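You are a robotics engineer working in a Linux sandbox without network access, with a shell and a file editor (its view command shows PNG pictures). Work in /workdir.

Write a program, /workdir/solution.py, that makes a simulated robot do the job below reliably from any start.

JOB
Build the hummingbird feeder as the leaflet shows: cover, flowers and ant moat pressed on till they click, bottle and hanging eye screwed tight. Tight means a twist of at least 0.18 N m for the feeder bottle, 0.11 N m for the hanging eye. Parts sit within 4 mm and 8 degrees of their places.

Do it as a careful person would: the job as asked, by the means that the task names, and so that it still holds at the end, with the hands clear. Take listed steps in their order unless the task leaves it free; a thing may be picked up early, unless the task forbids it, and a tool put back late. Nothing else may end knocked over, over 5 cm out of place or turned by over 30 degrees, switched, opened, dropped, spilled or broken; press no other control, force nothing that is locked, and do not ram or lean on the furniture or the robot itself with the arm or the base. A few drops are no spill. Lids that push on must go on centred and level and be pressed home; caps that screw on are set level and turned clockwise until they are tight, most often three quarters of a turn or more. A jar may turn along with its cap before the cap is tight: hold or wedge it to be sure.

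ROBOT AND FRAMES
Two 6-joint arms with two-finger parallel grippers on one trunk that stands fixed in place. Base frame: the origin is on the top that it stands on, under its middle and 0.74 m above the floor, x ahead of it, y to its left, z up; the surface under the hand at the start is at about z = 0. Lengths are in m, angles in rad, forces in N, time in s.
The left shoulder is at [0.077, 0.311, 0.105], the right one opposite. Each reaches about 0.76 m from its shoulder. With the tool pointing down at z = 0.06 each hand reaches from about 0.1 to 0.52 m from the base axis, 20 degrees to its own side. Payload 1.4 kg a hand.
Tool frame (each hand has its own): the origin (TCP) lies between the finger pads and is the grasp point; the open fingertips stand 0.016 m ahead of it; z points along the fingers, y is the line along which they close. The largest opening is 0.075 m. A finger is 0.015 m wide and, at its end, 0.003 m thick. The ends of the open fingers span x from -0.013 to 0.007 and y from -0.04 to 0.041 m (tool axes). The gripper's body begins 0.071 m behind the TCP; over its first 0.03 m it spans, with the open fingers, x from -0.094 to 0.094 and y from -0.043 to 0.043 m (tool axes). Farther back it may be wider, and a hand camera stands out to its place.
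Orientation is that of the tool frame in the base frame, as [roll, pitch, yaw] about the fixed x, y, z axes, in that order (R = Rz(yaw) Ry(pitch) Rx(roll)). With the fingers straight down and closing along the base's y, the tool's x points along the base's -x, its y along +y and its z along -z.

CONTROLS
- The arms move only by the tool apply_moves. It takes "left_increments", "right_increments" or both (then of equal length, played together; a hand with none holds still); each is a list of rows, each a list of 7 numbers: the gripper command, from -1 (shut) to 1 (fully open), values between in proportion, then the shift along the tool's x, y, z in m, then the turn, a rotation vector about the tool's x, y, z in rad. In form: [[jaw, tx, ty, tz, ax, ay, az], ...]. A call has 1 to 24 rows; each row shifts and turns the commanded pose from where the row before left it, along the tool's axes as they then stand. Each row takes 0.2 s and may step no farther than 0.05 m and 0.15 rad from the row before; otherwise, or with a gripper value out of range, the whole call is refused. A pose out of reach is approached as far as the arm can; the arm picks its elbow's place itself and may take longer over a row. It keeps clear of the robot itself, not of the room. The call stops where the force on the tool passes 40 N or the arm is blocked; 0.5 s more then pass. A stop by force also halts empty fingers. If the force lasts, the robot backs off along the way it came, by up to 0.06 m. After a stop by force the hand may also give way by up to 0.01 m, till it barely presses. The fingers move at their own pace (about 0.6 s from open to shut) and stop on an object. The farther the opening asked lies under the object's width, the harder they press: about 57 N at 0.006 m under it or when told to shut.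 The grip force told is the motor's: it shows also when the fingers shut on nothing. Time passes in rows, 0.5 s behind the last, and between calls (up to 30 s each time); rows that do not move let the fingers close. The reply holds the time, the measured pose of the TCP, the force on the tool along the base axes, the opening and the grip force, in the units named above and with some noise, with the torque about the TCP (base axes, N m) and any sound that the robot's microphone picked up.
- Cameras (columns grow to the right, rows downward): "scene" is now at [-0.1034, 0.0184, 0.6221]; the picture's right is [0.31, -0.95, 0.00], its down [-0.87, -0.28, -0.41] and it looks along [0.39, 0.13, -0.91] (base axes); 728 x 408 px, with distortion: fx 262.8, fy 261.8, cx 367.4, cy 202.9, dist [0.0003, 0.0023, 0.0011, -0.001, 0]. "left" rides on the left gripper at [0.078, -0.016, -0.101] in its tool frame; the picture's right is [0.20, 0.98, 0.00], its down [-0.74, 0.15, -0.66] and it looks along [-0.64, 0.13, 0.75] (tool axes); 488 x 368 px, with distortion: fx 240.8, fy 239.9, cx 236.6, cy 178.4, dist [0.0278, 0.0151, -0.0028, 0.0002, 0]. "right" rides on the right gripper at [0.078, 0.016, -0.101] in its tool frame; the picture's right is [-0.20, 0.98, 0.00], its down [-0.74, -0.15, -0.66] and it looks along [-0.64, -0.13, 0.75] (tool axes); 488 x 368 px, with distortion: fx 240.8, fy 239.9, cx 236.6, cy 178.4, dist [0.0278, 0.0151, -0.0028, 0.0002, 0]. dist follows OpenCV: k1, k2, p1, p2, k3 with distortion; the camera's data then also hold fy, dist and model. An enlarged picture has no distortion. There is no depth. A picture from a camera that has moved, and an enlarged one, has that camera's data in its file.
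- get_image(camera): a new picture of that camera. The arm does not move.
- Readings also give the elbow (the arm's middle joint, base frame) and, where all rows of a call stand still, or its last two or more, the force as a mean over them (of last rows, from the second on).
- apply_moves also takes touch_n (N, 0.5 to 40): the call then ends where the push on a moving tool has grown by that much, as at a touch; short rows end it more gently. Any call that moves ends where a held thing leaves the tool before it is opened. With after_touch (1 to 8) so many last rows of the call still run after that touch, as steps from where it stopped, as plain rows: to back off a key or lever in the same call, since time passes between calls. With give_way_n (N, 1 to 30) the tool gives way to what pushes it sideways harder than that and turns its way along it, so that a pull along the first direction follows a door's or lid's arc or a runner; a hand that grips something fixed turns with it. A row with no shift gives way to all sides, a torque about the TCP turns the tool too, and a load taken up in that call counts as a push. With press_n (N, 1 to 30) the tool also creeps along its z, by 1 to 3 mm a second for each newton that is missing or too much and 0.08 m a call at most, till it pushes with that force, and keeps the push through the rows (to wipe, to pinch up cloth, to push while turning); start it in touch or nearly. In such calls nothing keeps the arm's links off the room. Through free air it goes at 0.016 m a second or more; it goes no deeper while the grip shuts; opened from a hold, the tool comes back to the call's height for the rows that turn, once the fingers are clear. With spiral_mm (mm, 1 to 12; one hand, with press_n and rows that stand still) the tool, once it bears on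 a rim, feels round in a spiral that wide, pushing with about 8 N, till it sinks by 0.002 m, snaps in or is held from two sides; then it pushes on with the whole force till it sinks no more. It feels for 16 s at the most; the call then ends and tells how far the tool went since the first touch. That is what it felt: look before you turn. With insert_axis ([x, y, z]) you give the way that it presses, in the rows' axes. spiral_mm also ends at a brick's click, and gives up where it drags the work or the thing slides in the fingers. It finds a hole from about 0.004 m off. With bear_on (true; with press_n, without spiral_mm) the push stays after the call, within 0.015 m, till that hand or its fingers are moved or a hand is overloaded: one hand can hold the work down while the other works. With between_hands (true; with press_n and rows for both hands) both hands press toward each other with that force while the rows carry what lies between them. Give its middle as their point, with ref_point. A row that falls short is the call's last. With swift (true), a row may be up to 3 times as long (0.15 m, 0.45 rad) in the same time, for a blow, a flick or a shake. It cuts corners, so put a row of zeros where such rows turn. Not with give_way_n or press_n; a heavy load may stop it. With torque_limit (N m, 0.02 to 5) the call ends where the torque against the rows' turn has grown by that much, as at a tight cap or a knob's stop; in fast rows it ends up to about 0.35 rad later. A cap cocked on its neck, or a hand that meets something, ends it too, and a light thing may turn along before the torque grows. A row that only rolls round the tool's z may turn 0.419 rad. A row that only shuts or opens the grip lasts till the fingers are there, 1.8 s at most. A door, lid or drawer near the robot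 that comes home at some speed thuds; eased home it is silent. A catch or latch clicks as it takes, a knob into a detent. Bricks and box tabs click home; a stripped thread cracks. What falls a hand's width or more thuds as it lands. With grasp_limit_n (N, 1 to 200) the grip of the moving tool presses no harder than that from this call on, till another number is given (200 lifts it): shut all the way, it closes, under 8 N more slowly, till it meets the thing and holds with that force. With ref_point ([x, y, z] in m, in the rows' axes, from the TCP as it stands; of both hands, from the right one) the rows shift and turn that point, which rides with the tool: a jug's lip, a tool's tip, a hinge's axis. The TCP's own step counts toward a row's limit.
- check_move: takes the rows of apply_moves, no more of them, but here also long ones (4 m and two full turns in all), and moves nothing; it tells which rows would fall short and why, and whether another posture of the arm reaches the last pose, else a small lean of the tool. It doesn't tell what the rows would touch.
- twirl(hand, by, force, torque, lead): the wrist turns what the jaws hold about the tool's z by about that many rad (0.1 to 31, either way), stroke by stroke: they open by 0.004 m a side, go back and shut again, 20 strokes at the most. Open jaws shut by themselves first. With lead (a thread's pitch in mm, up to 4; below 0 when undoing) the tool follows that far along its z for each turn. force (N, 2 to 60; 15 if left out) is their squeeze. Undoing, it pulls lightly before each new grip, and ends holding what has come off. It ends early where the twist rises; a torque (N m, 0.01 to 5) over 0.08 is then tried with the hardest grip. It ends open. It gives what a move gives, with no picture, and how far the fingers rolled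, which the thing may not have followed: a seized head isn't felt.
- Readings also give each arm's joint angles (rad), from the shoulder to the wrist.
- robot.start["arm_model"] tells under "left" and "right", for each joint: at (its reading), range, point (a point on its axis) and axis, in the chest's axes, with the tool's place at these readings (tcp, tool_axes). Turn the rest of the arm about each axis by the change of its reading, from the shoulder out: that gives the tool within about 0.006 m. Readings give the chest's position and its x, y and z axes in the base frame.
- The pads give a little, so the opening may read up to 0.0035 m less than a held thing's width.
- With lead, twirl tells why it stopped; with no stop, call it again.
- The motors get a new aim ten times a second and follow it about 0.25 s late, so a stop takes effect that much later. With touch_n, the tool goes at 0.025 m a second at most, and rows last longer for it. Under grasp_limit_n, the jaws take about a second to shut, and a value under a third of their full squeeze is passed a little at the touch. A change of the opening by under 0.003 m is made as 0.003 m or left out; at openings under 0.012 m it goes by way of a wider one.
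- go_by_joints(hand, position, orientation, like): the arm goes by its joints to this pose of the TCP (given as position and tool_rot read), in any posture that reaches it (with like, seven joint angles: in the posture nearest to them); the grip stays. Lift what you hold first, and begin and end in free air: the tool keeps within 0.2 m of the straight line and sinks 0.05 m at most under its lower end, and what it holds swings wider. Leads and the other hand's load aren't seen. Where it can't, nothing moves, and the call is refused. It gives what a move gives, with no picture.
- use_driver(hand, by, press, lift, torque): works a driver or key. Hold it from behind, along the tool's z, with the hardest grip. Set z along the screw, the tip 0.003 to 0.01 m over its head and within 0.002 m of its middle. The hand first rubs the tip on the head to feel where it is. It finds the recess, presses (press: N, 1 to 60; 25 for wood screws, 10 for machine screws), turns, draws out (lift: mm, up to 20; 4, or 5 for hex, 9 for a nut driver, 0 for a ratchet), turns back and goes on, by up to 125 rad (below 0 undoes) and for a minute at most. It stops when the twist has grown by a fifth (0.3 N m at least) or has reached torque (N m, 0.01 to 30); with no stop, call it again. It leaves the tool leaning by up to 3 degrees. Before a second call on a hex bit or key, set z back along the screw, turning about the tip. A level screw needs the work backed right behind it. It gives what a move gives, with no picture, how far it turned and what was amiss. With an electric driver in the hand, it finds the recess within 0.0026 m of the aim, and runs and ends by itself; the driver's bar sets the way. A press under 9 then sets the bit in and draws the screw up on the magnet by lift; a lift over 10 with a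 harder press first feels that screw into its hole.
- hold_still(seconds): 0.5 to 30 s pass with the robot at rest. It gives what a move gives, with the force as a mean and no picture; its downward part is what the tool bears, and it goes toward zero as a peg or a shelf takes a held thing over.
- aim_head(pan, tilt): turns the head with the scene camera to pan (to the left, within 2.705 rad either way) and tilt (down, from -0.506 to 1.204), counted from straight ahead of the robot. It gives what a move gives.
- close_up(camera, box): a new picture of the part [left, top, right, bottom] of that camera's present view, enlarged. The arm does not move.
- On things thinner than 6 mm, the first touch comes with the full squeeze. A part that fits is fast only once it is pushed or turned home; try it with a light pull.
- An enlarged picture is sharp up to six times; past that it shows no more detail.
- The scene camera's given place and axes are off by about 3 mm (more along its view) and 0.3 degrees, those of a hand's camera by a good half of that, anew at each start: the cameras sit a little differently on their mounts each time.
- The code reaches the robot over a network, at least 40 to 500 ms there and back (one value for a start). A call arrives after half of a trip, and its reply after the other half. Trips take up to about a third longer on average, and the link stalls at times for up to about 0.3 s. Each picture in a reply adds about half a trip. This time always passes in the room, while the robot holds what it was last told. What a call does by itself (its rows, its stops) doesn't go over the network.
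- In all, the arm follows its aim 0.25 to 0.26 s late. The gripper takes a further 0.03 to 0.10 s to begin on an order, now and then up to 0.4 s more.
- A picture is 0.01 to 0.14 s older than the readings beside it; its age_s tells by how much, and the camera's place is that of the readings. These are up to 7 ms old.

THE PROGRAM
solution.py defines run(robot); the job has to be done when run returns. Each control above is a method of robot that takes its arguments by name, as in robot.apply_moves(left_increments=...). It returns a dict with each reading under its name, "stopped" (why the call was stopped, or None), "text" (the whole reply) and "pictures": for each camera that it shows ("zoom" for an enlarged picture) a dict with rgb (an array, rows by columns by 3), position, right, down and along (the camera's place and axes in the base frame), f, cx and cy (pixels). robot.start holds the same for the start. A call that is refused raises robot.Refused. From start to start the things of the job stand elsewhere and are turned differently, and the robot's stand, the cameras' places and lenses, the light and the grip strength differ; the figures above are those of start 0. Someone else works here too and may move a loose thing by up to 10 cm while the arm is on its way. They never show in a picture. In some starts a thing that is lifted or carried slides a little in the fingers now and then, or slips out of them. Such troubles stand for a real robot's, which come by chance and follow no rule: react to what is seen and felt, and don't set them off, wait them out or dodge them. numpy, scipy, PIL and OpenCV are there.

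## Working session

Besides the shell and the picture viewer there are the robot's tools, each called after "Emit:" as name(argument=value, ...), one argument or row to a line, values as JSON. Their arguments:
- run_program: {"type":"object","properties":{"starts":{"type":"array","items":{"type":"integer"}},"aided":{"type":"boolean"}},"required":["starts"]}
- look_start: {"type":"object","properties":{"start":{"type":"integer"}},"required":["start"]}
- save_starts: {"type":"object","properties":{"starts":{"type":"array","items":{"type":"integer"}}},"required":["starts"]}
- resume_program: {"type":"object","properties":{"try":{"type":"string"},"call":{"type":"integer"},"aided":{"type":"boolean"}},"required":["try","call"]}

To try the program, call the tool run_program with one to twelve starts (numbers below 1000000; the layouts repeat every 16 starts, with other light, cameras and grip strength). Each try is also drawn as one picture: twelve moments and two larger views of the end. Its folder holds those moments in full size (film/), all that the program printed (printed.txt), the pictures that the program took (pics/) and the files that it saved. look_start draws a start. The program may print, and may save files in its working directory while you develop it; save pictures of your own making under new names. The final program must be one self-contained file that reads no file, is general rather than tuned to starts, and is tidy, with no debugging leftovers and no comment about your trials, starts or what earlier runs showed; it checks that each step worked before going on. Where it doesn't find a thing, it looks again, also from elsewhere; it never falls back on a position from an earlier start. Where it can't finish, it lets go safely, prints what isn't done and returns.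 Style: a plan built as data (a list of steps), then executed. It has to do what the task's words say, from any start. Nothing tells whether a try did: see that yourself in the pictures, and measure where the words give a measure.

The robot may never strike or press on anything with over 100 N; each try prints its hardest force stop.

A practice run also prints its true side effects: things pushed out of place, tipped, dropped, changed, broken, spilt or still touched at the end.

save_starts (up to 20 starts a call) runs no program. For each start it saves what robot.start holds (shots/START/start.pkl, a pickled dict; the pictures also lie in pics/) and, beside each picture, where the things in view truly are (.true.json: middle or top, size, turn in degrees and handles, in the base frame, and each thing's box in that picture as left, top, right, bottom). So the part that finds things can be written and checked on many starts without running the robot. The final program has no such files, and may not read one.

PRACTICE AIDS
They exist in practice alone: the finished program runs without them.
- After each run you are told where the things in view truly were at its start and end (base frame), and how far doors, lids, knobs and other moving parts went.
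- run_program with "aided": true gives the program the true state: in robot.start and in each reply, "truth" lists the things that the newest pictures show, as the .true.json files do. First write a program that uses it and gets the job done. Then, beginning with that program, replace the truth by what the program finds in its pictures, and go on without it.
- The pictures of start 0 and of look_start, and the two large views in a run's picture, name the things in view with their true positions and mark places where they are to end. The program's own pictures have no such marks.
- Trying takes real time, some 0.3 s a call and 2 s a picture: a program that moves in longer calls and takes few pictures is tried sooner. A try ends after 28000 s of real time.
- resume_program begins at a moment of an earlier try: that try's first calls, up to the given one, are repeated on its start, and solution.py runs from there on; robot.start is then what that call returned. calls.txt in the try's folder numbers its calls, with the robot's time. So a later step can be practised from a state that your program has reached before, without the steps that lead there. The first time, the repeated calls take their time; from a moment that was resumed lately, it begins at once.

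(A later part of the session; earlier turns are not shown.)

```bash
cd /workdir && cat src/c_vision.py src/f_sight.py
```

```text
from a_geometry import *  # BUILD


# --------------------------------------------------------------------------------------
# Pictures, and fitting shapes to their edges
# --------------------------------------------------------------------------------------

COLOURS = {
    "red": (lambda r, g, b: r - g - 0.8 * np.maximum(g - b, 0), 0.10, 0.35),
    "green": (lambda r, g, b: np.minimum(g - r, 2 * (g - b)), 0.08, 0.28),
    "yellow": (lambda r, g, b: np.minimum(g, r) - b - 0.2 * np.abs(r - g), 0.46, 0.76),
    "gold": (lambda r, g, b: 0.3 * r + 0.7 * g - b - np.maximum(np.abs(r - g - 0.25) - 0.2, 0) * 3, 0.45, 0.80),
    "black": (lambda r, g, b: -np.maximum(r, g) - 2 * np.abs(r - b), -5.3, -4.8),
}


@dataclass
class Fit:
    """A thing's pose in a camera's frame, and how well the picture bears it out."""
    pose: np.ndarray
    information: np.ndarray
    pull: np.ndarray
    support: float
    count: int

    @property
    def worth(self):
        return self.support * self.count ** 0.1


@dataclass
class Edges:
    """The edge samples in view, in the shape's frame. An outer one borders on the background."""
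    rows: np.ndarray
    points: np.ndarray
    tangents: np.ndarray
    out: np.ndarray
    outer: np.ndarray


class Picture:
    """An enlarged picture, which has no distortion."""

    def __init__(self, data):
        self.rgb = np.ascontiguousarray(data["rgb"], np.uint8)
        self.image = cv2.GaussianBlur(self.rgb.astype(np.float32), (0, 0), 0.7)
        self.height, self.width = self.rgb.shape[:2]
        self.f = float(data["f"])
        self.middle = np.array([data["cx"], data["cy"]], float) - 0.5
        self.tone = np.log(self.image + 20)
        self._maps = {}

    def colour(self, name):
        """For each pixel, how far (0 to 1) it has the named colour."""
        if name not in self._maps:
            r, g, b = self.tone.transpose(2, 0, 1)
            measure, low, high = COLOURS[name]
            self._maps[name] = np.clip((measure(r, g, b) - low) / (high - low), 0, 1).astype(np.float32)
        return self._maps[name]

    def project(self, points):
        return points[..., :2] / points[..., 2:] * self.f + self.middle

    def rays(self, pixels):
        flat = (np.asarray(pixels, float) - self.middle) / self.f
        return np.concatenate([flat, np.ones_like(flat[..., :1])], -1)

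    def contains(self, pixels, margin=3):
        return ((pixels > margin) & (pixels < [self.width - 1 - margin, self.height - 1 - margin])).all(-1)

    @staticmethod
    def sample(image, pixels):
        return cv2.remap(image, np.asarray(pixels, np.float32), None, cv2.INTER_LINEAR,
                         borderMode=cv2.BORDER_REPLICATE)

    def visible_edges(self, shape, T, blockers, apart=2.5):
        """T is the shape's pose in the camera's frame; blockers are other shapes with such poses."""
        eye = inv(T)[:3, 3]
        found = shape.outline(eye)
        points = apply(T, found[1])
        pixels = self.project(points)
        keep = np.flatnonzero((points[:, 2] > 0.02) & self.contains(pixels))
        cells = np.floor(pixels[keep] / apart) @ [1, 4096]
        keep = keep[np.unique(cells, return_index=True)[1]]
        lifted = found[1] + found[3] * 0.15 * MM
        for other, at in [(shape, T), *blockers]:
            if len(keep):
                back = inv(at)
                keep = keep[~other.hides(back[:3, 3], apply(back @ T, lifted[keep]))]
        rows, points, tangents, out, limb = [v[keep] for v in found]
        if shape.plain:
            limb[limb] = ~shape.hides(eye, eye + 3 * (lifted[keep][limb] - eye))
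        return Edges(rows, points, tangents, out, limb)

    def trace(self, T, edges):
        """Pixels and outward normals of edge samples, and how each moves along its normal with T."""
        p = apply(T, edges.points)
        plane = np.cross(p, edges.tangents @ T[:3, :3].T)
        plane *= np.where((plane * (edges.out @ T[:3, :3].T)).sum(1) < 0, -1, 1)[:, None]
        plane /= np.maximum(norm(plane[:, :2]), 1e-9)[:, None]
        shift = plane * self.f / p[:, 2:]
        return self.project(p), plane[:, :2], np.hstack([shift, np.cross(p - T[:3, 3], shift)])

    def tint(self, shape, edges, spots, step):
        """How well the colours a step inside and outside of spots suit each edge sample."""
        if not shape.colour:
            return 1.0
        inside, outside = [self.sample(self.colour(shape.colour), spots + step[:, None] * k) for k in (-1, 1)]
        beyond = np.where(edges.outer[:, None], 1 - 0.8 * outside, 0.1 + 0.9 * outside)
        return np.where(shape.edges[edges.rows, 14:] > 0, (0.1 + 0.9 * inside) * beyond, 1.0)

    def crossings(self, shape, edges, pixels, normals, reach, keep=4):
        """Offsets, strengths and tints of the clearest edges along each sample's normal."""
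        steps = np.arange(-reach - 2, reach + 3)
        line = pixels[:, None] + normals[:, None] * steps[:, None]
        across = normals[:, None, ::-1] * [1, -1]
        lanes = [self.sample(self.image, line + across * k) for k in (-1.5, 0, 1.5)]
        profile = sum(lanes) / 3
        slope = norm(profile[:, 2:] - profile[:, :-2]) / 2
        left, mid, right = slope[:, :-2], slope[:, 1:-1], slope[:, 2:]
        floor = max(1.0, 2.2 * np.percentile(slope, 15))
        strength = np.where((mid > left) & (mid >= right) & (mid > floor), mid, 0)
        strength /= strength + 1.5 * floor + 0.04 * profile[:, 2:-2].max(2)
        strength *= mid ** 2 / (mid ** 2 + 0.6 * norm(lanes[2] - lanes[0])[:, 2:-2] ** 2 + 1e-6)
        ringing = mid < 0.22 * cv2.dilate(mid, np.ones((1, 9), np.uint8))
        strength[ringing] *= 0.25
        tint = np.ones_like(strength)
        if shape.colour != "gold":  # polished brass takes on the colours around it
            tint *= self.tint(shape, edges, line[:, 2:-2], 2 * normals)
        offsets = steps[2:-2] + (right - left) / np.maximum(4 * mid - 2 * left - 2 * right, 1e-9)
        best = np.argsort(-strength * tint, 1)[:, :keep]
        return [np.take_along_axis(v, best, 1) for v in (np.where(strength > 0, offsets, 1e3), strength, tint)]

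    def edge_tensor(self, blur):
        """The direction of the picture's edges at each pixel, fading where they are faint."""
        blur = 1.4 ** round(np.log(max(blur, 1.0)) / np.log(1.4))
        if blur not in self._maps:
            tone = cv2.GaussianBlur(self.tone, (0, 0), 0.6 * blur)
            gx, gy = [cv2.Sobel(tone, cv2.CV_32F, *d, scale=blur / 8) for d in ((1, 0), (0, 1))]
            tensor = np.dstack([(gx * gx).sum(2), (gx * gy).sum(2), (gy * gy).sum(2)])
            self._maps[blur] = tensor / (tensor[..., 0] + tensor[..., 2] + 0.06 ** 2)[..., None]
        return self._maps[blur]

    def scores(self, shape, T, moves, step, blockers=()):
        """How well a shape lies on the picture's edges after each of some moves, a step (m) apart."""
        scale = self.f / max(apply(T, shape.centre)[2], 0.03)
        edges = self.visible_edges(shape, T, blockers, max(2.5, shape.radius * scale / 14))
        if len(edges.rows) < 10 or not len(moves):
            return np.zeros(len(moves))
        normals = self.trace(T, edges)[1]
        nx, ny = normals.T
        spots = self.project((apply(T, edges.points)[:, None] + moves).astype(np.float32))
        seen = np.einsum("smk,sk->sm", self.sample(self.edge_tensor(step * scale), spots),
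                         np.c_[nx * nx - ny * ny, 4 * nx * ny, ny * ny - nx * nx].astype(np.float32))
        tint = self.tint(shape, edges, spots, (1 + 0.8 * step * scale) * normals)
        return (seen.clip(-0.6) * self.contains(spots, 0) * tint).mean(0)

    def seek(self, shape, T, spread, blockers, reach):
        """The best pose within reach (m) across the view, moved as its spread makes most likely."""
        centre = apply(T, shape.centre)
        step = max(centre[2] / self.f, reach / 14)
        moves = grid(reach, step)
        score = self.scores(shape, T, moves, step, blockers) * (1 - 0.1 * (norm(moves) / reach) ** 2)
        across = np.c_[np.eye(2), -centre[:2] / centre[2]] @ np.c_[np.eye(3), -skew(centre - T[:3, 3])]
        return nudge(T, spread @ across.T @ np.linalg.solve(across @ spread @ across.T, moves[score.argmax(), :2]))

    def fit(self, shape, expected, spread, blockers=(), reach=0.0, start=None):
        """Fit a shape's pose in the camera's frame. spread is the covariance of the expected pose;
        the shape is first sought within reach (m) across the view."""
        T = expected if start is None else start
        stiffness = np.linalg.inv(spread)
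        nothing = Fit(T, np.zeros((6, 6)), np.zeros(6), 0.0, 0)
        if apply(T, shape.centre)[2] < 0.03:
            return nothing
        if reach:
            T = self.seek(shape, T, spread, blockers, reach)
        for scale in (5.0, 3.5, 2.2, 1.4, 1.0, 0.8):
            if scale in (5.0, 2.2, 1.0):
                edges = self.visible_edges(shape, T, blockers)
                if len(edges.rows) < 12:
                    return nothing
            pixels, normals, J = self.trace(T, edges)
            offsets, strength, tint = self.crossings(shape, edges, pixels, normals, int(2 * scale + 5))
            trust = min(1.0, 60 / len(J)) / (0.5 * scale) ** 2
            step, back = np.zeros(6), gap(T, expected)
            for _ in range(5):
                likely = strength * tint * np.exp(-0.5 * ((offsets - (J @ step)[:, None]) / scale) ** 2)
                share = likely / (likely.sum(1, keepdims=True) + 0.2)
                information = (J.T * share.sum(1)) @ J * trust
                pull = J.T @ (share * offsets).sum(1) * trust
                step = np.linalg.solve(information + stiffness, pull + stiffness @ back)
            T = nudge(T, step)
        met = np.abs(offsets - (J @ step)[:, None]) < 1.2
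        borne_out = np.minimum(1, (met * strength * (1.5 + 2.5 * tint)).max(1))
        support = np.average(borne_out, weights=0.6 + edges.outer)
        return Fit(T, information, pull - information @ step, support, len(J))
from e_arm import *  # BUILD


# --------------------------------------------------------------------------------------
# Looking: finding the parts and measuring where they are
# --------------------------------------------------------------------------------------

SURE, SURER, CERTAIN = 0.55, 0.68, 0.8  # shares of a shape's edges that a picture bears out
PATCH = 0.1
PATCHES = [np.array([x, y, 0]) for x in (0.08, 0.28, 0.48, 0.68) for y in (-0.3, 0.1, 0.5)]
AS_LAID_OUT = deviations(5, 0.5, 0.3, 8)
AS_FALLEN = deviations(12, 15, 14, 14)


class Sight:
    def __init__(self, robot):
        self.robot = robot
        self.random = np.random.default_rng(0)
        self.belief = Belief()
        self.arms = [Arm(self.belief, name, robot.start) for name in ("left", "right")]
        self.things = [Thing(self.belief, kind) for kind in KINDS.values() for _ in range(kind.count)]
        data = robot.start["pictures"]["scene"]
        head = Frame(self.belief, None, camera_pose(data), np.zeros(6))
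        self.scene = Camera(self.belief, head, np.eye(4), deviations(3, 5, 0.3, 0.3), "scene", data)

    def all(self, name):
        return [thing for thing in self.things if thing.name == name]

    def missing(self, name=None):
        return [thing for thing in self.things if not thing.found and name in (None, thing.name)]

    def other(self, arm):
        return self.arms[arm is self.arms[0]]

    def snap(self, camera, points):
        data = self.robot.close_up(camera=camera.name, box=camera.box(points))["pictures"]["zoom"]
        if camera is self.scene:
            camera.parent.nominal = camera_pose(data)
        return Picture(data)

    def snap_thing(self, camera, thing):
        margin = 3 * MM + 2.5 * np.sqrt(np.trace(thing.spread_from(camera)[:2, :2]) / 2)
        points = apply(thing.pose, thing.shape.edges[::5, :3])
        return self.snap(camera, np.vstack([points + way for way in around(4) @ camera.pose[:3, :3].T * margin]))

    def blockers(self, camera, thing):
        back = inv(camera.pose)
        others = [(other.shape, back @ other.pose) for other in self.things if other.found and other is not thing]
        if thing.kind.sunk and 2 * MM < thing.pose[2, 3] < BOARD_TOP and lean(thing.pose) < 0.3:
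            others.append((BOARD, back @ pose([*thing.pose[:2, 3], 0])))
        return others + [(gripper_shape(round(arm.opening, 4)), back @ arm.hand.pose) for arm in self.arms]

    def best_fit(self, picture, shape, expected, spread, blockers, tries):
        """The best of several fits that begin at different likely poses."""
        reach = 3 * np.sqrt(np.linalg.eigvalsh(spread[:2, :2])[1])
        wide = 2 * spread + np.diag(deviations(0.3, 0.5, 0.3, 0.3) ** 2)
        close = reach * picture.f / expected[2, 3] < 12
        best = picture.fit(shape, expected, wide, blockers, 0.0 if close else reach)
        for _ in range(tries):
            if best.support > CERTAIN:
                break
            start = nudge(expected, self.random.multivariate_normal(np.zeros(6), wide / 2))
            fit = picture.fit(shape, expected, wide, blockers, 1.3 * reach + MM, start)
            fit = picture.fit(shape, expected, wide, blockers, start=fit.pose)
            if np.abs(gap(fit.pose, best.pose)[:3]).max() < 0.3 * MM and fit.support > SURE:
                return fit
            best = max(best, fit, key=lambda f: f.support * f.count ** 0.3)
        return best

    def take_in(self, picture, camera, frame, shape, fit):
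        """Update the belief with a fit; one that comes as a surprise means that the thing has moved."""
        sight, pixel = fit.pose[:3, 3], fit.pose[2, 3] / picture.f
        coarse = 0.3 * pixel / shape.radius
        noise = np.diag([0.3 * pixel] * 3 + [1.5 * coarse] * 3) ** 2
        noise[:3, :3] += np.outer(sight, sight) * coarse ** 2
        before = self.belief.state()
        surprise = frame.observe(camera, fit, noise)
        if surprise > 30:
            self.belief.restore(before)
            frame.loosen(deviations(1, 1, 1, 1) * np.sqrt(surprise / 30))
            frame.observe(camera, fit, noise)
        return surprise

    def ground(self, thing, place, reach=0.0):
        """The height of the highest other part that stands within reach of a place."""
        cylinders = np.vstack([np.zeros(4)] + [other.bulk() for other in self.things if other.found and other is not thing])
        return cylinders[norm(cylinders[:, :2] - place[:2]) < cylinders[:, 2] + reach, 3].max(initial=0.0)

    def can_rest(self, thing, T):
        """Whether a thing at a pose would lie on something, and not within the robot."""
        centre = apply(T, thing.kind.shape.centre)
        top = max(BOARD_TOP, thing.kind.rest * MM, self.ground(thing, centre, thing.kind.shape.radius))
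        from_robot = min(norm(centre[:2] - place) for place in [np.zeros(2)] + [arm.base[:2, 3] for arm in self.arms])
        return -18 * MM < thing.bottom(T) < top + 18 * MM and from_robot > 0.06

    def look(self, camera, thing, tries=3, sure=SURE):
        """Measure a thing where it is expected; tells whether it was seen there."""
        if np.abs(camera.pixels(thing.centre) / camera.size - 0.5).max() > 0.5 + 2 * thing.shape.radius:
            return False
        picture = self.snap_thing(camera, thing)
        expected, spread = thing.seen_from(camera)[0], thing.spread_from(camera)
        fit = self.best_fit(picture, thing.shape, expected, spread, self.blockers(camera, thing), tries)
        seen = fit.support > sure and fit.count > 30
        surprise = 0  # DEV
        if seen:
            surprise = self.take_in(picture, camera, thing, thing.shape, fit)
        DEV.looked(self, picture, camera, thing, expected, fit, surprise)  # DEV
        return seen

    def look_around(self, camera, thing):
        """As look, but also for a thing that has shifted or tipped a little."""
        if self.look(camera, thing):
            return True
        before = self.belief.state()
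        for spread, tries, sure in ((deviations(2, 2, 4, 4), 8, SURE), (deviations(6, 6, 14, 14), 20, SURER)):
            thing.loosen(spread)
            if self.look(camera, thing, tries, sure):
                return True
        self.belief.restore(before)
        return False

    def look_at_fingers(self, arm):
        """Measure how the camera sits on its hand."""
        shape = gripper_shape(round(arm.opening, 4))
        picture = self.snap(arm.camera, apply(arm.hand.pose, shape.edges[:, :3] + UP * 10 * MM))
        fit = self.best_fit(picture, shape, inv(arm.camera.local), arm.hand.spread_from(arm.camera), (), 4)
        if fit.support > 0.7:
            self.take_in(picture, arm.camera, arm.hand, shape, fit)
        DEV.note("fingers", arm.name, fit.support, self.belief.mean[arm.camera.slot] / MM)  # DEV
        return fit.support > 0.7

    def candidates(self, camera, picture, kind, middle, reach, step, fallen):
        """Scores and poses, best first, at which a kind of thing may rest with its centre near a place."""
        back, moves = inv(camera.pose), grid(reach, step)
        if kind.shape.plain:
            width = int(2 * kind.shape.radius * picture.f / norm(apply(back, middle))) + 1
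            share = cv2.blur(picture.colour(kind.shape.colour), (width, width))
            pixels = picture.project(apply(back, middle + moves))
            moves = moves[(picture.sample(share, pixels[None])[0] > 0.06) & picture.contains(pixels)]
        board = [(BOARD, back @ pose([*middle[:2], 0]))] if kind.sunk and not fallen else []
        found = []
        for stance in kind.stances((15 if step > MM else 7.5) * DEG, fallen) if len(moves) else []:
            T = pose(middle) @ stance @ pose(-kind.shape.centre)
            score = picture.scores(kind.shape, back @ T, moves @ back[:3, :3].T, step, board)
            for _ in range(kind.count + 1):
                best = score.argmax()
                found.append((score[best], pose(moves[best]) @ T))
                score = np.where(norm(moves - moves[best]) < kind.shape.radius, 0, score)
        found = [(score, T) for score, T in found if score > 0.1 and not self.is_taken(camera, kind, T)]
        return sorted(found, key=lambda item: -item[0])

    def is_taken(self, camera, kind, T):
        """Whether what the camera sees there is a known thing."""
        eye = camera.pose[:3, 3]
        ray = unit(apply(T, kind.shape.centre) - eye)
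        return any(norm(np.cross(thing.centre - eye, ray)) < 15 * MM for thing in self.things
                   if thing.found and (thing.kind.shape.colour == kind.shape.colour or not kind.shape.plain))

    def sighting(self, camera, thing, place, reach, fallen):
        """Look closely whether a thing rests with its centre near a place. Returns the best fit, if
        there is one, with the pose that it began at and its picture."""
        shape, spread, back = thing.kind.shape, AS_FALLEN if fallen else AS_LAID_OUT, inv(camera.pose)
        way_up = (camera.pose[:3, 3] - place) / (camera.pose[2, 3] - place[2])
        for _ in range(10 * fallen):
            place = place + way_up * 5 * MM * (place[2] - shape.centre[2] < self.ground(thing, place))
        picture = self.snap(camera, place + around(8) @ camera.pose[:3, :3].T * (shape.radius + reach + 7 * MM))
        before, sightings = (thing.parent, thing.nominal, self.belief.state()), []
        for _, T in self.candidates(camera, picture, thing.kind, place, reach, reach / (8 + 4 * fallen), fallen)[:3 + 9 * fallen]:
            for _ in range(1 + fallen):
                thing.place(None, T, spread)
                fit = picture.fit(shape, back @ T, thing.spread_from(camera), self.blockers(camera, thing))
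                start, T = T, camera.pose @ fit.pose
            clear = fit.support > (SURER if fallen else SURE) and fit.count > 30 + 30 * fallen
            if clear and self.can_rest(thing, T) and not self.is_taken(camera, thing.kind, T):
                sightings.append((fit, start, picture))
        thing.parent, thing.nominal = before[:2]
        self.belief.restore(before[2])
        DEV.note("recognise", camera.name, thing.name, fallen, place / MM, np.array([10 * s[0].support for s in sightings]))  # DEV
        sightings or DEV.missed(picture, camera, thing, place)  # DEV
        return sorted(sightings, key=lambda item: item[0].worth)[-1:]

    def recognise(self, camera, things, places, reach, fallen):
        """Find things of one kind at the places, of those given, where they show most clearly."""
        things, sightings = list(things), []
        for place in places:
            if sum(fit.support > CERTAIN for fit, _, _ in sightings) < len(things):
                sightings += self.sighting(camera, things[0], place, reach, fallen)
        for fit, start, picture in sorted(sightings, key=lambda item: -item[0].worth):
            if things and not self.is_taken(camera, things[0].kind, camera.pose @ fit.pose):
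                thing = things.pop(0)
                thing.place(None, start, AS_FALLEN if fallen else AS_LAID_OUT)
                thing.found = True
                self.take_in(picture, camera, thing, thing.kind.shape, fit)
                DEV.looked(self, picture, camera, thing, fit.pose, fit, 0)  # DEV

    def search(self, camera, names, patches, fallen=False):
        """Search patches of the table for the things of these names that are not found."""
        found = {name: [] for name in names if self.missing(name)}
        for middle in patches if found else []:
            halves = middle + around(2, np.pi / 2) * PATCH
            picture = self.snap(camera, np.vstack([half + around(8) * (PATCH + 0.09) for half in halves]))
            for name, half in itertools.product(found, halves):
                kind = KINDS[name]
                height = 25 * MM if fallen else kind.rest * MM + kind.shape.centre[2]
                found[name] += self.candidates(camera, picture, kind, np.r_[half[:2], height], PATCH, 2.5 * MM, fallen)
        for name, scored in found.items():
            places = []
            for _, T in sorted(scored, key=lambda item: -item[0]):
                place = apply(T, KINDS[name].shape.centre)
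                if len(places) <= KINDS[name].count + 5 and all(norm(place - other) > 20 * MM for other in places):
                    places.append(place)
            self.recognise(camera, self.missing(name), places, (15 if fallen else 8) * MM, fallen)
```

```bash
cd /workdir && cat src/d_belief.py src/e_arm.py src/k_screw.py
```

```text
from b_parts import *  # BUILD
from c_vision import *  # BUILD


# --------------------------------------------------------------------------------------
# What is believed: one Kalman filter over the errors of arms and cameras and the parts' poses
# --------------------------------------------------------------------------------------

def deviations(across, up, tilt, turn):
    """Standard deviations of a pose, given in millimetres and degrees."""
    return np.array([across * MM, across * MM, up * MM, tilt * DEG, tilt * DEG, turn * DEG])


def twists(origin, axes):
    """Maps a small shift and turn about origin, in the given axes, to a twist about the base's origin."""
    return np.block([[axes, skew(origin) @ axes], [np.zeros((3, 3)), axes]])


class Belief:
    def __init__(self):
        self.mean = np.zeros(0)
        self.covariance = np.zeros((0, 0))

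    def add(self, spread):
        slot = slice(len(self.mean), len(self.mean) + len(spread))
        self.mean = np.pad(self.mean, (0, len(spread)))
        self.covariance = np.pad(self.covariance, (0, len(spread)))
        self.fade(slot, 0.0, spread)
        return slot

    def fade(self, slot, kept, spread):
        """Let some quantities drift back toward zero with the given spread; kept 0 forgets them."""
        self.mean[slot] *= kept
        self.covariance[slot] *= kept
        self.covariance[:, slot] *= kept
        self.covariance[slot, slot] += np.diag(np.square(spread)) * (1 - kept ** 2)

    def state(self):
        return self.mean.copy(), self.covariance.copy()

    def restore(self, state):
        self.mean, self.covariance = (v.copy() for v in state)


class Frame:
    """An uncertain pose that rides on a parent frame, or on the base if the parent is None."""

    def __init__(self, belief, parent, nominal, spread):
        self.belief, self.parent, self.nominal = belief, parent, nominal
        self.slot = belief.add(spread)

    @property
    def local(self):
        return nudge(self.nominal, self.belief.mean[self.slot])

    @property
    def carrier(self):
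        return self.parent.pose if self.parent else np.eye(4)

    @property
    def pose(self):
        return self.carrier @ self.local

    def motion(self):
        """The frame's twist for a change in each believed quantity."""
        M = self.parent.motion() if self.parent else np.zeros((6, len(self.belief.mean)))
        M[:, self.slot] += twists(self.pose[:3, 3], self.carrier[:3, :3])
        return M

    def seen_from(self, other):
        """Its pose in another frame, and how that changes with each believed quantity."""
        mine = self.pose
        base, moved = (other.pose, other.motion()) if other else (np.eye(4), 0)
        return inv(base) @ mine, np.linalg.solve(twists(mine[:3, 3], base[:3, :3]), self.motion() - moved)

    def spread_from(self, other):
        H = self.seen_from(other)[1]
        return H @ self.belief.covariance @ H.T

    def place(self, parent, local, spread):
        self.parent, self.nominal = parent, local
        self.belief.fade(self.slot, 0.0, spread)

    def loosen(self, spread):
        self.belief.covariance[self.slot, self.slot] += np.diag(np.square(spread))

    def attach(self, parent):
        """Ride on another frame from now on."""
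        self.nominal, H = self.seen_from(parent)
        self.parent = parent
        self.belief.mean[self.slot] = 0
        self.belief.covariance[self.slot] = H @ self.belief.covariance
        self.belief.covariance[:, self.slot] = self.belief.covariance @ H.T

    def observe(self, camera, fit, noise):
        """Take in a fit of this frame's pose in a camera; returns how surprising it was."""
        belief, before = self.belief, self.belief.mean
        for _ in range(3):
            T, H = self.seen_from(camera)
            shared = belief.covariance @ H.T
            spread = H @ shared + noise
            blend = np.linalg.inv(np.eye(6) + fit.information @ spread)
            force = blend @ (fit.information @ (gap(T, fit.pose) + H @ (belief.mean - before)) + fit.pull)
            belief.mean = before + shared @ force
        left = belief.covariance - shared @ blend @ fit.information @ shared.T
        belief.covariance = (left + left.T) / 2
        return force @ spread @ force


class Thing(Frame):
    """A part. It is loose while it rides on the base, and else held or in its seat. It is fastened
    once it has been pressed or screwed home, and fitted once that has been checked."""

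    def __init__(self, belief, kind):
        super().__init__(belief, None, np.eye(4), np.ones(6))
        self.name = kind.name
        self.squashed = None
        self.home = None
        self.found = self.fastened = self.fitted = False

    @property
    def kind(self):
        return KINDS[self.name]

    @property
    def shape(self):
        return self.squashed or self.kind.shape

    @property
    def centre(self):
        return apply(self.pose, self.kind.shape.centre)

    def bottom(self, T):
        """The height of its lowest point at a pose."""
        edges = self.kind.shape.edges
        return (apply(T, edges[:, :3])[:, 2] - edges[:, 12]).min()

    def posts(self, T=None):
        """Thin upright cylinders that reach up to its edges."""
        edges = self.kind.shape.edges
        points = apply(self.pose if T is None else T, edges[:, :3]) + UP * edges[:, 12:13]
        points = points[np.argsort(-points[:, 2])]
        points = points[np.unique(np.round(points[:, :2] / 0.005) @ [1, 4096], return_index=True)[1]]
        return np.insert(points, 2, MM, axis=1)

    def bulk(self, T=None):
        """Upright cylinders (x, y, radius, top) around it, in the base frame."""
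        T = self.pose if T is None else T
        if lean(T) > 10 * DEG:
            return self.posts(T)
        bulk = np.array(self.kind.bulk) * MM
        tops = apply(T, bulk[:, [0, 1, 3]])
        return np.c_[tops[:, :2], bulk[:, 2], tops[:, 2]]
from d_belief import *  # BUILD


# --------------------------------------------------------------------------------------
# An arm: its kinematics, the errors of its readings, and moves that allow for joint friction
# --------------------------------------------------------------------------------------

LINKS = np.array([(0, 0, 0), (0.02, 0, 0.105), (0, 0, 0.264), (0, 0, 0.2523), (0, 0, 0.074), (0, 0, 0)])
JOINT_AXES = np.eye(3)[[2, 1, 1, 1, 0, 2]]
WRIST_TO_TCP = pose([0.044, 0, 0.1663])
JOINT_RANGES = np.array([(-2.55, 2.55), (-0.85, 2.059), (0.3, 2.814), (-1.296, 1.776), (-1.3, 1.3), (-2.059, 2.059)])
STIFFNESS = np.array([80.0, 80, 80, 10, 10, 10])
MASSES = [(1, 1.2, (0, 0, 0.132)), (2, 0.85, (0, 0, 0.126)), (3, 0.5, (0, 0, 0.044)), (5, 1.0, (0.004, 0, 0.056))]
USUAL_WEIGHT = np.array([0, -6.3, -4.7, 0, 0, 0])
USUAL_DRAG = np.array([[0] * 6, [0] * 6, [9, 20, 15, 13, 16, 16], [0, 3, 3, 0, 0, 0]]) / 1000
SLIP_STEP = 0.006  # a joint sticks, so it cannot be moved by less than this (rad)


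class Failure(Exception):
    """A part of the job did not work out."""


def link_frames(base, joints):
    """The frames of the six links and of the tool, for joint angles of any leading shape."""
    joints = np.asarray(joints, float)
    frames, T = [], base
    for i, (shift, axis) in enumerate(zip(LINKS, JOINT_AXES)):
        K, angle = np.pad(skew(axis), (0, 1)), joints[..., i, None, None]
        T = T @ (pose(shift) + np.sin(angle) * K + (1 - np.cos(angle)) * (K @ K))
        frames.append(T)
    return np.stack(frames + [T @ WRIST_TO_TCP], -3)


def joint_motions(frames, point):
    """How a point on the tool shifts, and the tool turns, with each joint."""
    axes = np.einsum("jab,jb->ja", frames[:6, :3, :3], JOINT_AXES)
    return np.vstack([np.cross(axes, point - frames[:6, :3, 3]).T, axes.T])


def leeway(joints):
    """How far the joints are from the nearest end of their ranges."""
    return np.minimum(joints - JOINT_RANGES[:, 0], JOINT_RANGES[:, 1] - joints).min(-1)


def camera_pose(data):
    axes = np.array([data["right"], data["down"], data["along"]], float).T
    return pose(data["position"], Rotation.from_matrix(axes).as_matrix())


class Camera(Frame):
    def __init__(self, belief, parent, nominal, spread, name, data):
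        super().__init__(belief, parent, nominal, spread)
        self.name, self.f = name, float(data["f"])
        self.middle = np.array([data["cx"], data["cy"]], float)
        self.size = np.array(np.shape(data["rgb"])[1::-1], float)

    def pixels(self, points):
        seen = apply(inv(self.pose), points)
        return seen[..., :2] / np.maximum(seen[..., 2:], 0.01) * self.f + self.middle

    def box(self, points):
        """The smallest box of the picture's proportions that shows the points and is still sharp."""
        pixels = np.clip(self.pixels(points), 0, self.size)
        half = self.size / 2 * np.clip((np.ptp(pixels, axis=0) / self.size).max() * 1.04, 1 / 6, 1)
        middle = np.clip((pixels.min(0) + pixels.max(0)) / 2, half, self.size - half)
        return [int(round(v)) for v in (*(middle - half), *(middle + half))]


class Arm(Frame):
    """The arm's own frame is the end of its linkage. Joint angles are "read" as the motors tell
    them; a "posture" is the joint angles at which a perfect arm has its hand where this one truly is."""

    STRAY = deviations(0.6, 0.6, 0.17, 0.17)

    def __init__(self, belief, name, start):
        self.name = name
        self.base = pose([*np.add(start["arm_model"][name]["point"][0], start["chest position"])[:2], 0])
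        self.reading = self.solve(self.read_pose(start))
        self.drag, self.ripple = USUAL_DRAG.copy(), np.zeros(6)
        self.doubt = np.diag(np.repeat([0, 0.004, 0.002, 0.004, 0.0015], 6)) ** 2
        self.lose_aim()
        self.opening = self.jaw = float(start[name + "_grip_width"])
        self.load = self.hold = None
        self.steadying = self.gentle = False
        self.mishaps = []  # postures in which it has failed to take hold
        self.taken_up = np.zeros(6)
        self.errors = belief.add(np.r_[[0.03] * 6, 0, 0.002, 0.002, 0.003, 0.003, 0.003, [0.0015] * 6])
        super().__init__(belief, Frame(belief, None, self.base, deviations(10, 3, 0.9, 0.2)), None, self.STRAY)
        self.hand = Frame(belief, self, np.eye(4), deviations(3, 4, 0.7, 0.7))
        data = start["pictures"][name]
        mount = inv(self.read_pose(start)) @ camera_pose(data)
        self.camera = Camera(belief, self.hand, mount, deviations(2, 2.5, 0.2, 0.2), name, data)

    def read_pose(self, reply):
        return pose(reply[self.name + "_position"], Rotation.from_euler("xyz", reply[self.name + "_tool_rot"]).as_matrix())

    def lose_aim(self):
        """The robot's commanded pose is unknown, except that it is near the reading."""
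        frames = link_frames(self.base, self.reading)
        J = joint_motions(frames, np.zeros(3))
        self.aim = self.reading.copy()
        self.doubt[:6] = self.doubt[:, :6] = 0
        self.doubt[:6, :6] = J @ J.T * 0.012 ** 2

    def weight(self, reading):
        """The torque of gravity on each joint."""
        frames, weight = link_frames(self.base, reading), np.zeros(6)
        for link, mass, point in MASSES:
            weight[:link + 1] += 9.81 * mass * joint_motions(frames, apply(frames[link], point))[2, :link + 1]
        return weight

    def drag_terms(self, reading):
        weight = self.weight(reading)
        return np.array([np.ones(6), weight - USUAL_WEIGHT, np.ones(6), np.abs(weight) - np.abs(USUAL_WEIGHT)])

    def droop_and_friction(self, reading):
        """How far each joint hangs behind its aim, and how far friction holds it back either way.
        Both grow with the weight on the joint; the ripple holds only near where the joint stands."""
        parts = self.drag * self.drag_terms(reading)
        ripple = self.ripple * np.exp(-np.abs(reading - self.reading) / 0.08)
        return parts[0] + parts[1] + ripple, np.clip(parts[2] + parts[3], 0.005, 0.05)

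    @property
    def strain(self):
        """How hard each motor pulls, as a share of its joint's friction."""
        droop, friction = self.droop_and_friction(self.reading)
        return (self.aim - droop - self.reading) / friction

    def take_reading(self, reply):
        reading = self.solve(self.read_pose(reply))
        self.belief.fade(self.slot, np.exp(-0.04 - norm(reading - self.reading) / 1.5), self.STRAY)
        self.ripple *= np.exp(-np.abs(reading - self.reading) / 0.08)
        self.reading, self.opening = reading, float(reply[self.name + "_grip_width"])
        self.taken_up = np.tanh(2 * self.strain)
        self.force = np.array(reply.get(self.name + "_mean force", reply[self.name + "_ft_force"]), float)
        self.moment = np.array(reply[self.name + "_moment"], float)

    def tool(self, joints):
        return link_frames(self.base, joints)[..., 6, :, :]

    def solve(self, T):
        """The joint angles for tool poses of any leading shape; out of reach they are out of range."""
        x, y, z = np.moveaxis((T @ inv(WRIST_TO_TCP))[..., :3, 3] - self.base[:3, 3], -1, 0)
        swing = np.arctan2(y, x)
        cos, sin = np.cos(swing)[..., None], np.sin(swing)[..., None]
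        ahead, aside = cos * T[..., 0, :3] + sin * T[..., 1, :3], cos * T[..., 1, :3] - sin * T[..., 0, :3]
        pitch = np.arctan2(ahead[..., 2], T[..., 2, 2]) % (2 * np.pi)
        upper, fore, wrist = LINKS[2:5, 2]
        out, up = np.hypot(x, y) - LINKS[1, 0] - wrist * np.sin(pitch), z - LINKS[1, 2] - wrist * np.cos(pitch)
        elbow = np.arccos(np.clip((out ** 2 + up ** 2 - upper ** 2 - fore ** 2) / (2 * upper * fore), -1, 1))
        shoulder = np.arctan2(out, up) - np.arctan2(fore * np.sin(elbow), upper + fore * np.cos(elbow))
        return np.stack([swing, shoulder, elbow, pitch - shoulder - elbow, -np.arcsin(np.clip(aside[..., 2], -1, 1)),
                         np.arctan2(aside[..., 0], aside[..., 1])], -1)

    def error_terms(self, reading):
        """Each joint is off by a constant, by a sag under gravity and by its backlash."""
        return np.hstack([np.eye(6), np.diag(self.weight(reading)), -np.diag(self.taken_up)])

    def true_joints(self, reading):
        return reading + self.error_terms(reading) @ self.belief.mean[self.errors]

    def local_at(self, reading):
        return nudge(link_frames(np.eye(4), self.true_joints(reading))[6], self.belief.mean[self.slot])

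    @property
    def local(self):
        return self.local_at(self.reading)

    def jacobian(self, point):
        return joint_motions(link_frames(self.carrier, self.true_joints(self.reading)), point)

    def motion(self):
        M = super().motion()
        M[:, self.errors] = self.jacobian(np.zeros(3)) @ self.error_terms(self.reading)
        return M

    @property
    def posture(self):
        return self.solve(self.hand.pose)

    def readings_for(self, postures):
        readings, offset = [], self.reading - self.posture
        for posture in postures:
            for _ in range(3):
                reached = self.solve(self.carrier @ self.local_at(posture + offset) @ self.hand.local)
                offset = np.clip(offset + posture - reached, -0.2, 0.2)
            readings.append(posture + offset)
        return np.array(readings)

    def aims_along(self, readings):
        """Aims that lead each joint along a path by as much as its friction holds it back, and
        then ease off; also the strain and the reading to be expected at the path's end."""
        strain, backlash, aims = np.clip(self.strain, -0.6, 0.6), self.belief.mean[self.errors][12:], []
        for before, after in zip([self.reading, *readings], readings):
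            droop, friction = self.droop_and_friction(after)
            previous, strain = strain, np.clip(strain + 800 * (after - before), -1, 1)
            if np.abs(strain - previous).max() > 0.8 and (not aims or np.abs(after - before).max() < 0.02):
                aims.append(before + droop + 0.8 * strain * friction)
            expected = after + backlash * (np.tanh(2 * strain) - self.taken_up)
            aims.append(expected + droop + strain * friction)
        return aims + [aims[-1], aims[-1], aims[-1] - 0.4 * strain * friction], strain, expected

    def rows(self, aims):
        """Rows for apply_moves that take the commanded pose through the aims."""
        rows, T = [], self.tool(self.aim)
        for aim in np.clip(aims, JOINT_RANGES[:, 0], JOINT_RANGES[:, 1]):
            whole = gap(T, self.tool(aim))
            count = int(max(norm(whole[:3]) / 0.044, norm(whole[3:]) / 0.135, np.abs(aim - self.aim).max() / 0.14)) + 1
            for following in self.tool(np.linspace(self.aim, aim, count + 1)[1:]):
                step, T = inv(T) @ following, following
                rows.append([float(v) for v in (np.clip(2 * self.jaw / WIDEST - 1, -1, 1), *step[:3, 3], *rotvec(step))])
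            self.aim = aim
        return rows

    def learn(self, readings, strain, expected):
        """After a move through free air, correct the commanded pose, the droop and the friction."""
        moved = ((readings[-1] - readings[-6:]) * strain > SLIP_STEP).any(0) & (np.abs(strain) == 1)
        to_joints = np.linalg.inv(joint_motions(link_frames(self.base, self.aim), np.zeros(3)))
        terms = self.drag_terms(self.reading) * [np.ones(6), np.ones(6), strain, strain]
        H = np.hstack([-to_joints, *map(np.diag, terms)])[moved]
        way = 0.1 + norm(np.diff(readings, axis=0)).sum()
        missed = np.clip(expected - self.reading, -0.03, 0.03) * moved
        self.doubt += np.diag(np.repeat([0, 0.0006, 0, 0.0004, 0], 6)) ** 2 * way
        gain = self.doubt @ H.T @ np.linalg.inv(H @ self.doubt @ H.T + np.eye(len(H)) * 0.0035 ** 2)
        change = gain @ missed[moved]
        self.doubt -= gain @ H @ self.doubt
        self.aim, self.drag = self.aim + to_joints @ change[:6], self.drag + change[6:].reshape(4, 6)
from j_fit import *  # BUILD


# --------------------------------------------------------------------------------------
# Screwing
# --------------------------------------------------------------------------------------

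BEARING_DOWN = 7.0  # newtons, while turning
SIDE_GRIP = Grip((0, 0, 21), 50, 5, 0)
STAND_OFF = pose([0, 0, -42 * MM])


class Screwing(Fitting):
    def orbit(self, seat, hand, angles, pitch=0.0):
        """The poses of a hand that goes round the axis of a seat, along a thread."""
        axis = seat.pose
        return np.array([axis @ pose(UP * pitch * a / (2 * np.pi), UP * a) @ inv(axis) @ hand for a in angles])

    def scope(self, arm, seat, hand, way):
        """How far a hand can go round a seat, anticlockwise (1) or clockwise (-1)."""
        angles = np.arange(0, 4.4, 0.05)
        hands = self.orbit(seat, hand, way * angles)
        spare, room = leeway(arm.solve(hands) + arm.reading - arm.posture), self.hands_apart(arm, hands, 43 * MM)
        fine = (spare > min(0.1, spare[0] - 0.005)) & (room > min(3 * MM, room[0] - MM))
        return angles[np.cumprod(fine) > 0][-1]

    def turn(self, arm, seat, start, angles, **options):
        """Turn the hand clockwise through angles, counted from its starting pose, while it bears down."""
        hands = self.orbit(seat, start, [angles[0] + 0.05, *angles], arm.load.kind.pitch * MM)
        readings, aims = arm.readings_for(arm.solve(hands)), []
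        for before, reading in zip(readings, readings[1:]):
            droop, friction = arm.droop_and_friction(reading)
            J = joint_motions(link_frames(arm.carrier, arm.true_joints(reading)), seat.pose[:3, 3])
            strain = np.clip(10 * unit(reading - before), -1, 1)
            aims.append(reading + droop + strain * friction - J[2] * BEARING_DOWN / STIFFNESS)
        return self.play(arm, aims, **options)

    def stroke(self, arm, seat, twist):
        """Turn the load as far as the arm can: briskly while the thread has far to go, and then
        bit by bit. Tells whether it has become tight."""
        thing = arm.load
        self.push(arm, BEARING_DOWN - 2, seat.pose[:3, 3])
        free_run = (self.measure(arm, seat)[2] / MM - 1.0) / thing.kind.pitch * 2 * np.pi
        start = arm.hand.pose
        scope = self.scope(arm, seat, start, -1)
        DEV.note("stroke", scope, free_run)  # DEV
        if min(scope, free_run) > 0.2:
            self.turn(arm, seat, start, -np.arange(0.1, min(scope, free_run) + 0.01, 0.1), torque_limit=0.4)
        for _ in range(120):
            turned = wrap(heading(start @ inv(arm.hand.pose)) - 2) + 2
            if turned > scope - 0.08 and arm.moment[2] < twist / 2:
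                break
            self.turn(arm, seat, start, [-turned - (np.clip(arm.moment[2], 0.2, twist - 0.1) + 0.45) / STIFFNESS[5]])
            DEV.note("  turned", turned * 1000, arm.moment * 100, arm.force, seat.offset(thing)[:3] / MM, self.other(arm).moment[2], level=1)  # DEV
            if arm.moment[2] > twist:
                return True
        return False

    def regrip(self, arm, seat):
        """Let go, swing back as far as the arm can, and take hold again."""
        thing, slant = arm.load, arm.hold.slant
        holds = [hold.turned(turn) for hold in holds_for(thing.name) if hold.slant == slant and hold.grip.depth > 3
                 for turn in thing.kind.turns()]
        self.release(arm, seat.host, max(hold.opening for hold in holds) - 4 * MM)
        start = arm.hand.pose
        angles = np.array([wrap(heading(thing.pose @ hold.hand @ inv(start)) - 2) + 2 for hold in holds])
        best = np.where(angles < self.scope(arm, seat, start, 1) + 0.03, angles, -9).argmax()
        hands = self.orbit(seat, thing.pose @ holds[best].hand, np.linspace(-angles[best], 0, int(abs(angles[best]) / 0.12) + 2))
        self.follow(arm, arm.readings_for(arm.solve(hands)))
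        self.find_seat(arm, seat)
        self.close_on(arm, thing, holds[best])

    def screw(self, arm, seat, twist):
        """Turn the load until it resists with a twist (N m)."""
        for _ in range(50):
            if self.stroke(arm, seat, twist):
                return
            self.regrip(arm, seat)
        raise Failure(f"the {arm.load.name} does not get tight")

    def steady(self, arm, thing):
        """Hold a fitted part from the side, so that it cannot turn along."""
        x, y, _ = thing.centre - arm.base[:3, 3]
        hand = SIDE_GRIP.hand(np.arctan2(y, x) - 0.3 * np.sign(arm.base[1, 3]), np.pi / 2)
        arm.jaw = WIDEST
        self.travel(arm, arm.solve(pose(thing.pose[:3, 3]) @ hand @ STAND_OFF))
        arm.steadying = True
        arm.loosen(2 * arm.STRAY)
        self.align(arm, arm.hand, lambda: pose(self.locate(arm, thing)[:3, 3]) @ hand @ STAND_OFF,
                   np.diag(1 / deviations(3, 3, 2, 3)), 3)
        self.straight(arm, pose(thing.pose[:3, 3]) @ hand)
        self.align(arm, arm.hand, lambda: pose(self.locate(arm, thing)[:3, 3]) @ hand,
                   np.diag(1 / deviations(1, 1.5, 0.8, 4)), 3)
        self.squeeze(arm, FULL_SQUEEZE)
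        self.relax(arm)
        DEV.note("steadied", arm.opening / MM, arm.force)  # DEV
        if abs(arm.opening / MM - SIDE_GRIP.width) > 4:
            raise Failure(f"the fingers did not close on the {thing.name}")

    def stop_steadying(self, arm):
        if arm.steadying:
            self.relax(arm)
            self.open_jaws(arm, WIDEST)
            arm.steadying = False
            self.straight(arm, arm.hand.pose @ STAND_OFF)
```

```bash
cd /workdir && cat dev/dev.py && cat dev/ed.py && cat dev/build.py && cat dev/lg.sh && ls dev tmp | head -150 && ls runs | tail -30 && df -h . | tail -1
```

```text
"""Development hooks (not part of the final program)."""
import sys,os,pickle,builtins,time,re
os.environ.setdefault('OMP_NUM_THREADS','1')
sys.path[:0]=['/workdir/src','/workdir/dev','/workdir']
import numpy as np,cv2
from c_vision import *
def fmt(v):
    if isinstance(v,(float,np.floating)): return f'{v:.2f}'
    if isinstance(v,np.ndarray): return '['+' '.join(f'{x:.1f}' for x in v.ravel())+']'
    return str(v)
def overlay(P,items,blockers=(),s=1.5,gain=1.0):
    im=cv2.resize(np.clip(P.rgb[:,:,::-1]*gain,0,255).astype(np.uint8),None,fx=s,fy=s,interpolation=cv2.INTER_CUBIC)
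    for i,(sh,T) in enumerate(items):
        e=P.visible_edges(sh,T,[x for j,x in enumerate(items) if j!=i]+list(blockers),4)
        px=(P.project(apply(T,e.points))+0.5)*s-0.5
        for p,l in zip(px,e.outer): cv2.circle(im,(int(p[0]*16),int(p[1]*16)),10,(0,255,255) if l else (255,255,0),-1,cv2.LINE_AA,4)
    return im
KNOWN=re.compile(r'^(time_s|(left|right)_|chest|head pan|(left|right) joints allow)')
class Spy:
    def __init__(s,robot,dev): s._r=robot;s._d=dev;s.start=robot.start;s.Refused=robot.Refused
    def __getattr__(s,name):
        def f(**k):
            r=getattr(s._r,name)(**k);d=s._d;d.n+=1
            if 'time_s' in r:d.t=r['time_s']
            if r.get('truth'): d.truth=r['truth']
            pickle.dump((d.n,name,k,{a:b for a,b in r.items() if a!='pictures'}),d.calls)
            if name not in('close_up','get_image'):
                x=[l for l in r['text'].split('\n') if l and not KNOWN.match(l) and not l.startswith('truth')]
                if x or r['stopped']: d.note('!!',name,r['stopped'],' | '.join(x)[:400])
            return r
        return f
class Dev:
    n=0;t=0;truth=None;log=None
    def begin(s,robot):
        s.log=open('log.txt','w',buffering=1);s.calls=open('calls.pkl','wb',buffering=0);os.makedirs('fits',exist_ok=True);s.t0=time.time();s.n=0
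        s.truth=s.truth0=robot.start.get('truth');return Spy(robot,s)
    def note(s,*a,level=0):
        line=f'{s.n:4d} {s.t:6.1f} '+'.'*level+' '.join(fmt(v) for v in a)
        print(line,file=s.log)
    def say(s,*a): s.note(*a);print(' '.join(fmt(v) for v in a))
    def looked(s,w,P,cam,thing,expected,fit,surprise):
        g=gap(expected,fit.pose)
        s.note('look',cam.name,thing.name,'sup',fit.support,fit.count,'sur',round(surprise),'d',g[:3]/MM,g[3:]/DEG,'at',thing.local[:3,3]/MM,lean(thing.pose)/DEG,level=1)
        if s.log:
            bl=w.blockers(cam,thing)
            cv2.imwrite(f'fits/{s.n:04d}_{thing.name}.jpg',overlay(P,[(thing.shape,fit.pose)],bl))
            back=inv(cam.pose)
            pickle.dump(dict(png=cv2.imencode('.png',P.rgb)[1],f=P.f,middle=P.middle,cam=cam.name,campose=cam.pose,name=thing.name,expected=expected,fit=fit.pose,support=fit.support,held=any(a.load is thing for a in w.arms),
                others=[(o.name,back@o.pose) for o in w.things if o.found and o is not thing],hands=[(a.opening,back@a.hand.pose) for a in w.arms]),open(f'fits/{s.n:04d}_{thing.name}.pkl','wb'))
    def missed(s,P,cam,thing,place):
        if s.log:
            cv2.imwrite(f'fits/{s.n:04d}_miss{thing.name}.jpg',P.rgb[:,:,::-1])
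            pickle.dump(dict(png=cv2.imencode('.png',P.rgb)[1],f=P.f,middle=P.middle,cam=cam.name,campose=cam.pose,name=thing.name,place=place),open(f'fits/{s.n:04d}_miss{thing.name}.pk','wb'))
    def played(s,w,arm,reply): s.note('  at',arm.name,arm.hand.pose[:3,3]/MM,'F',arm.force,'M',arm.moment*100,'w',arm.opening/MM,'strain',arm.strain,level=2)
    def shot(s,w,cam,T,r,tag):
        P=w.snap(cam,T+around(8)@cam.pose[:3,:3].T*r);cv2.imwrite(f'fits/{s.n:04d}_{tag}.png',P.rgb[:,:,::-1])
    def failed(s,w,f):
        s.say('FAILURE',f);s.checkpoint(w,f'fail{s.n}')
        for c in ['scene']+[a.name for a in w.arms if a.hand.pose[2,3]<0.3]:
            r=w.robot.get_image(camera=c);cv2.imwrite(f'fits/{s.n:04d}_fail_{c}.jpg',np.asarray(r['pictures'][c]['rgb'],np.uint8)[:,:,::-1])
        s.fails=getattr(s,'fails',0)+1
        if s.fails>=getattr(s,'maxfails',99): raise SystemExit('too many failures')
    def checkpoint(s,w,tag):
        d={k:v for k,v in w.__dict__.items() if k!='robot'};pickle.dump((s.n,d),open(f'cp_{tag}.pkl','wb'));s.note('CHECKPOINT',tag,'call',s.n)
    def resume(s,cls,robot,file):
        n,d=pickle.load(open(file,'rb'));w=cls.__new__(cls);w.__dict__.update(d);w.robot=robot;s.n=n;[t.__dict__.setdefault("squashed",None) for t in w.things];[a.__dict__.setdefault(k,v) for a in w.arms for k,v in dict(steadying=False,gentle=False,mishaps=[]).items()];[t.__dict__.setdefault("fastened",False) for t in w.things];return w
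DEV=builtins.DEV=Dev()
def calls(run):
    f=open(f'{run}/calls.pkl','rb');C={}
    while True:
        try: n,name,k,r=pickle.load(f)
        except Exception: return C
        C[n]=(name,k,r)
def loadfit(f):
    from b_parts import KINDS,gripper_shape,BOARD
    d=pickle.load(open(f,'rb'));d['P']=Picture(dict(rgb=cv2.imdecode(d['png'],1),f=d['f'],cx=d['middle'][0]+.5,cy=d['middle'][1]+.5))
    d['block']=[(KINDS[n].shape,T) for n,T in d['others']]+[(gripper_shape(round(o,4)),T) for o,T in d['hands']];d['T']=d['fit'];d['file']=f
    W=d['campose']@d['fit']
    if d['name'] in('flower','eye','bottle') and W[2,3]<0.011: d['block'].append((BOARD,inv(d['campose'])@pose([*W[:2,3],0])))
    return d
def sub(file,*pairs):
    p='/workdir/'+file;s=open(p).read()
    for a,b in zip(pairs[::2],pairs[1::2]):
        if isinstance(a,tuple):
            i=s.index(a[0]);j=s.index(a[1],i+1) if a[1] else len(s);s=s[:i]+b+s[j:]
        else:
            assert s.count(a)>=1,('missing',a);s=s.replace(a,b)
    open(p,'w').write(s)
import glob,re,sys
parts=[]
for f in sorted(glob.glob('/workdir/src/?_*.py')):
    parts.append('\n'.join(l for l in open(f).read().split('\n') if not l.rstrip().endswith(('# BUILD','# DEV'))).strip('\n'))
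s='\n\n\n'.join(parts)+'\n'
open(sys.argv[1] if len(sys.argv)>1 else '/workdir/solution.py','w').write(s);compile(s,'solution.py','exec');assert 'DEV' not in s.replace('deviations','');print(s.count('\n'),'lines')
#!/bin/bash
# lg.sh run from to [extra filter]
awk -v a=$2 -v b=$3 '$1>=a && $1<=b' /workdir/runs/$1/log.txt | grep -v -E "follow|trim|route|CHECKPOINT|stops so far: [0-9]+, the hardest at [0-9]+ N$|${4:- at (left|right) \[}" | sed -E 's/^ *([0-9]+) +[0-9.]+ /\1 /; s/ strain.*//' | cut -c1-${W:-150}
dev:
__pycache__
ba.py
build.py
data.py
dev.py
drops.py
ed.py
kin0.py
lag.py
lg.sh
models0.py
rig0.py
shapefit.py
steps.py
tr.py
viz.py
why.py

tmp:
a.png
a.py
arm_12.pkl
arm_t5.pkl
b.png
b.py
built.py
built_034.py
c.png
c.py
d.png
d.py
e.py
e1.py
em.py
em0.pkl
em2.py
em3.py
lf.py
lf2.py
m.png
o0.png
o016.png
o017.png
o018.png
o1.png
o1.txt
o2.png
o2.txt
o3.png
obottle0.png
obottle1.png
obottle2.png
oeye0.png
oeye1.png
oeye2.png
p1.py
pr.pkl
pr.py
pr2.py
pr3.py
rg.py
sol_full.py
sol_ring.py
src_031
src_033
src_034
sup.py
sup0.pkl
sup1.pkl
sup2.py
t.py
t2.py
top.txt
v1.py
033_start41
033_start42
033_start43
033_start44
033_start45
033_start46
034_start48
034_start49
034_start50
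034_start51
034_start52
034_start53
034_start54
034_start55
034_start56
034_start57
034_start58
034_start59
035_start51
035_start55
035_start56
035_start57
035_start58
035_start60
035_start61
035_start62
035_start63
035_start77
035_start78
035_start79
/dev/vda        252G  3.8G   78G   5% /
```

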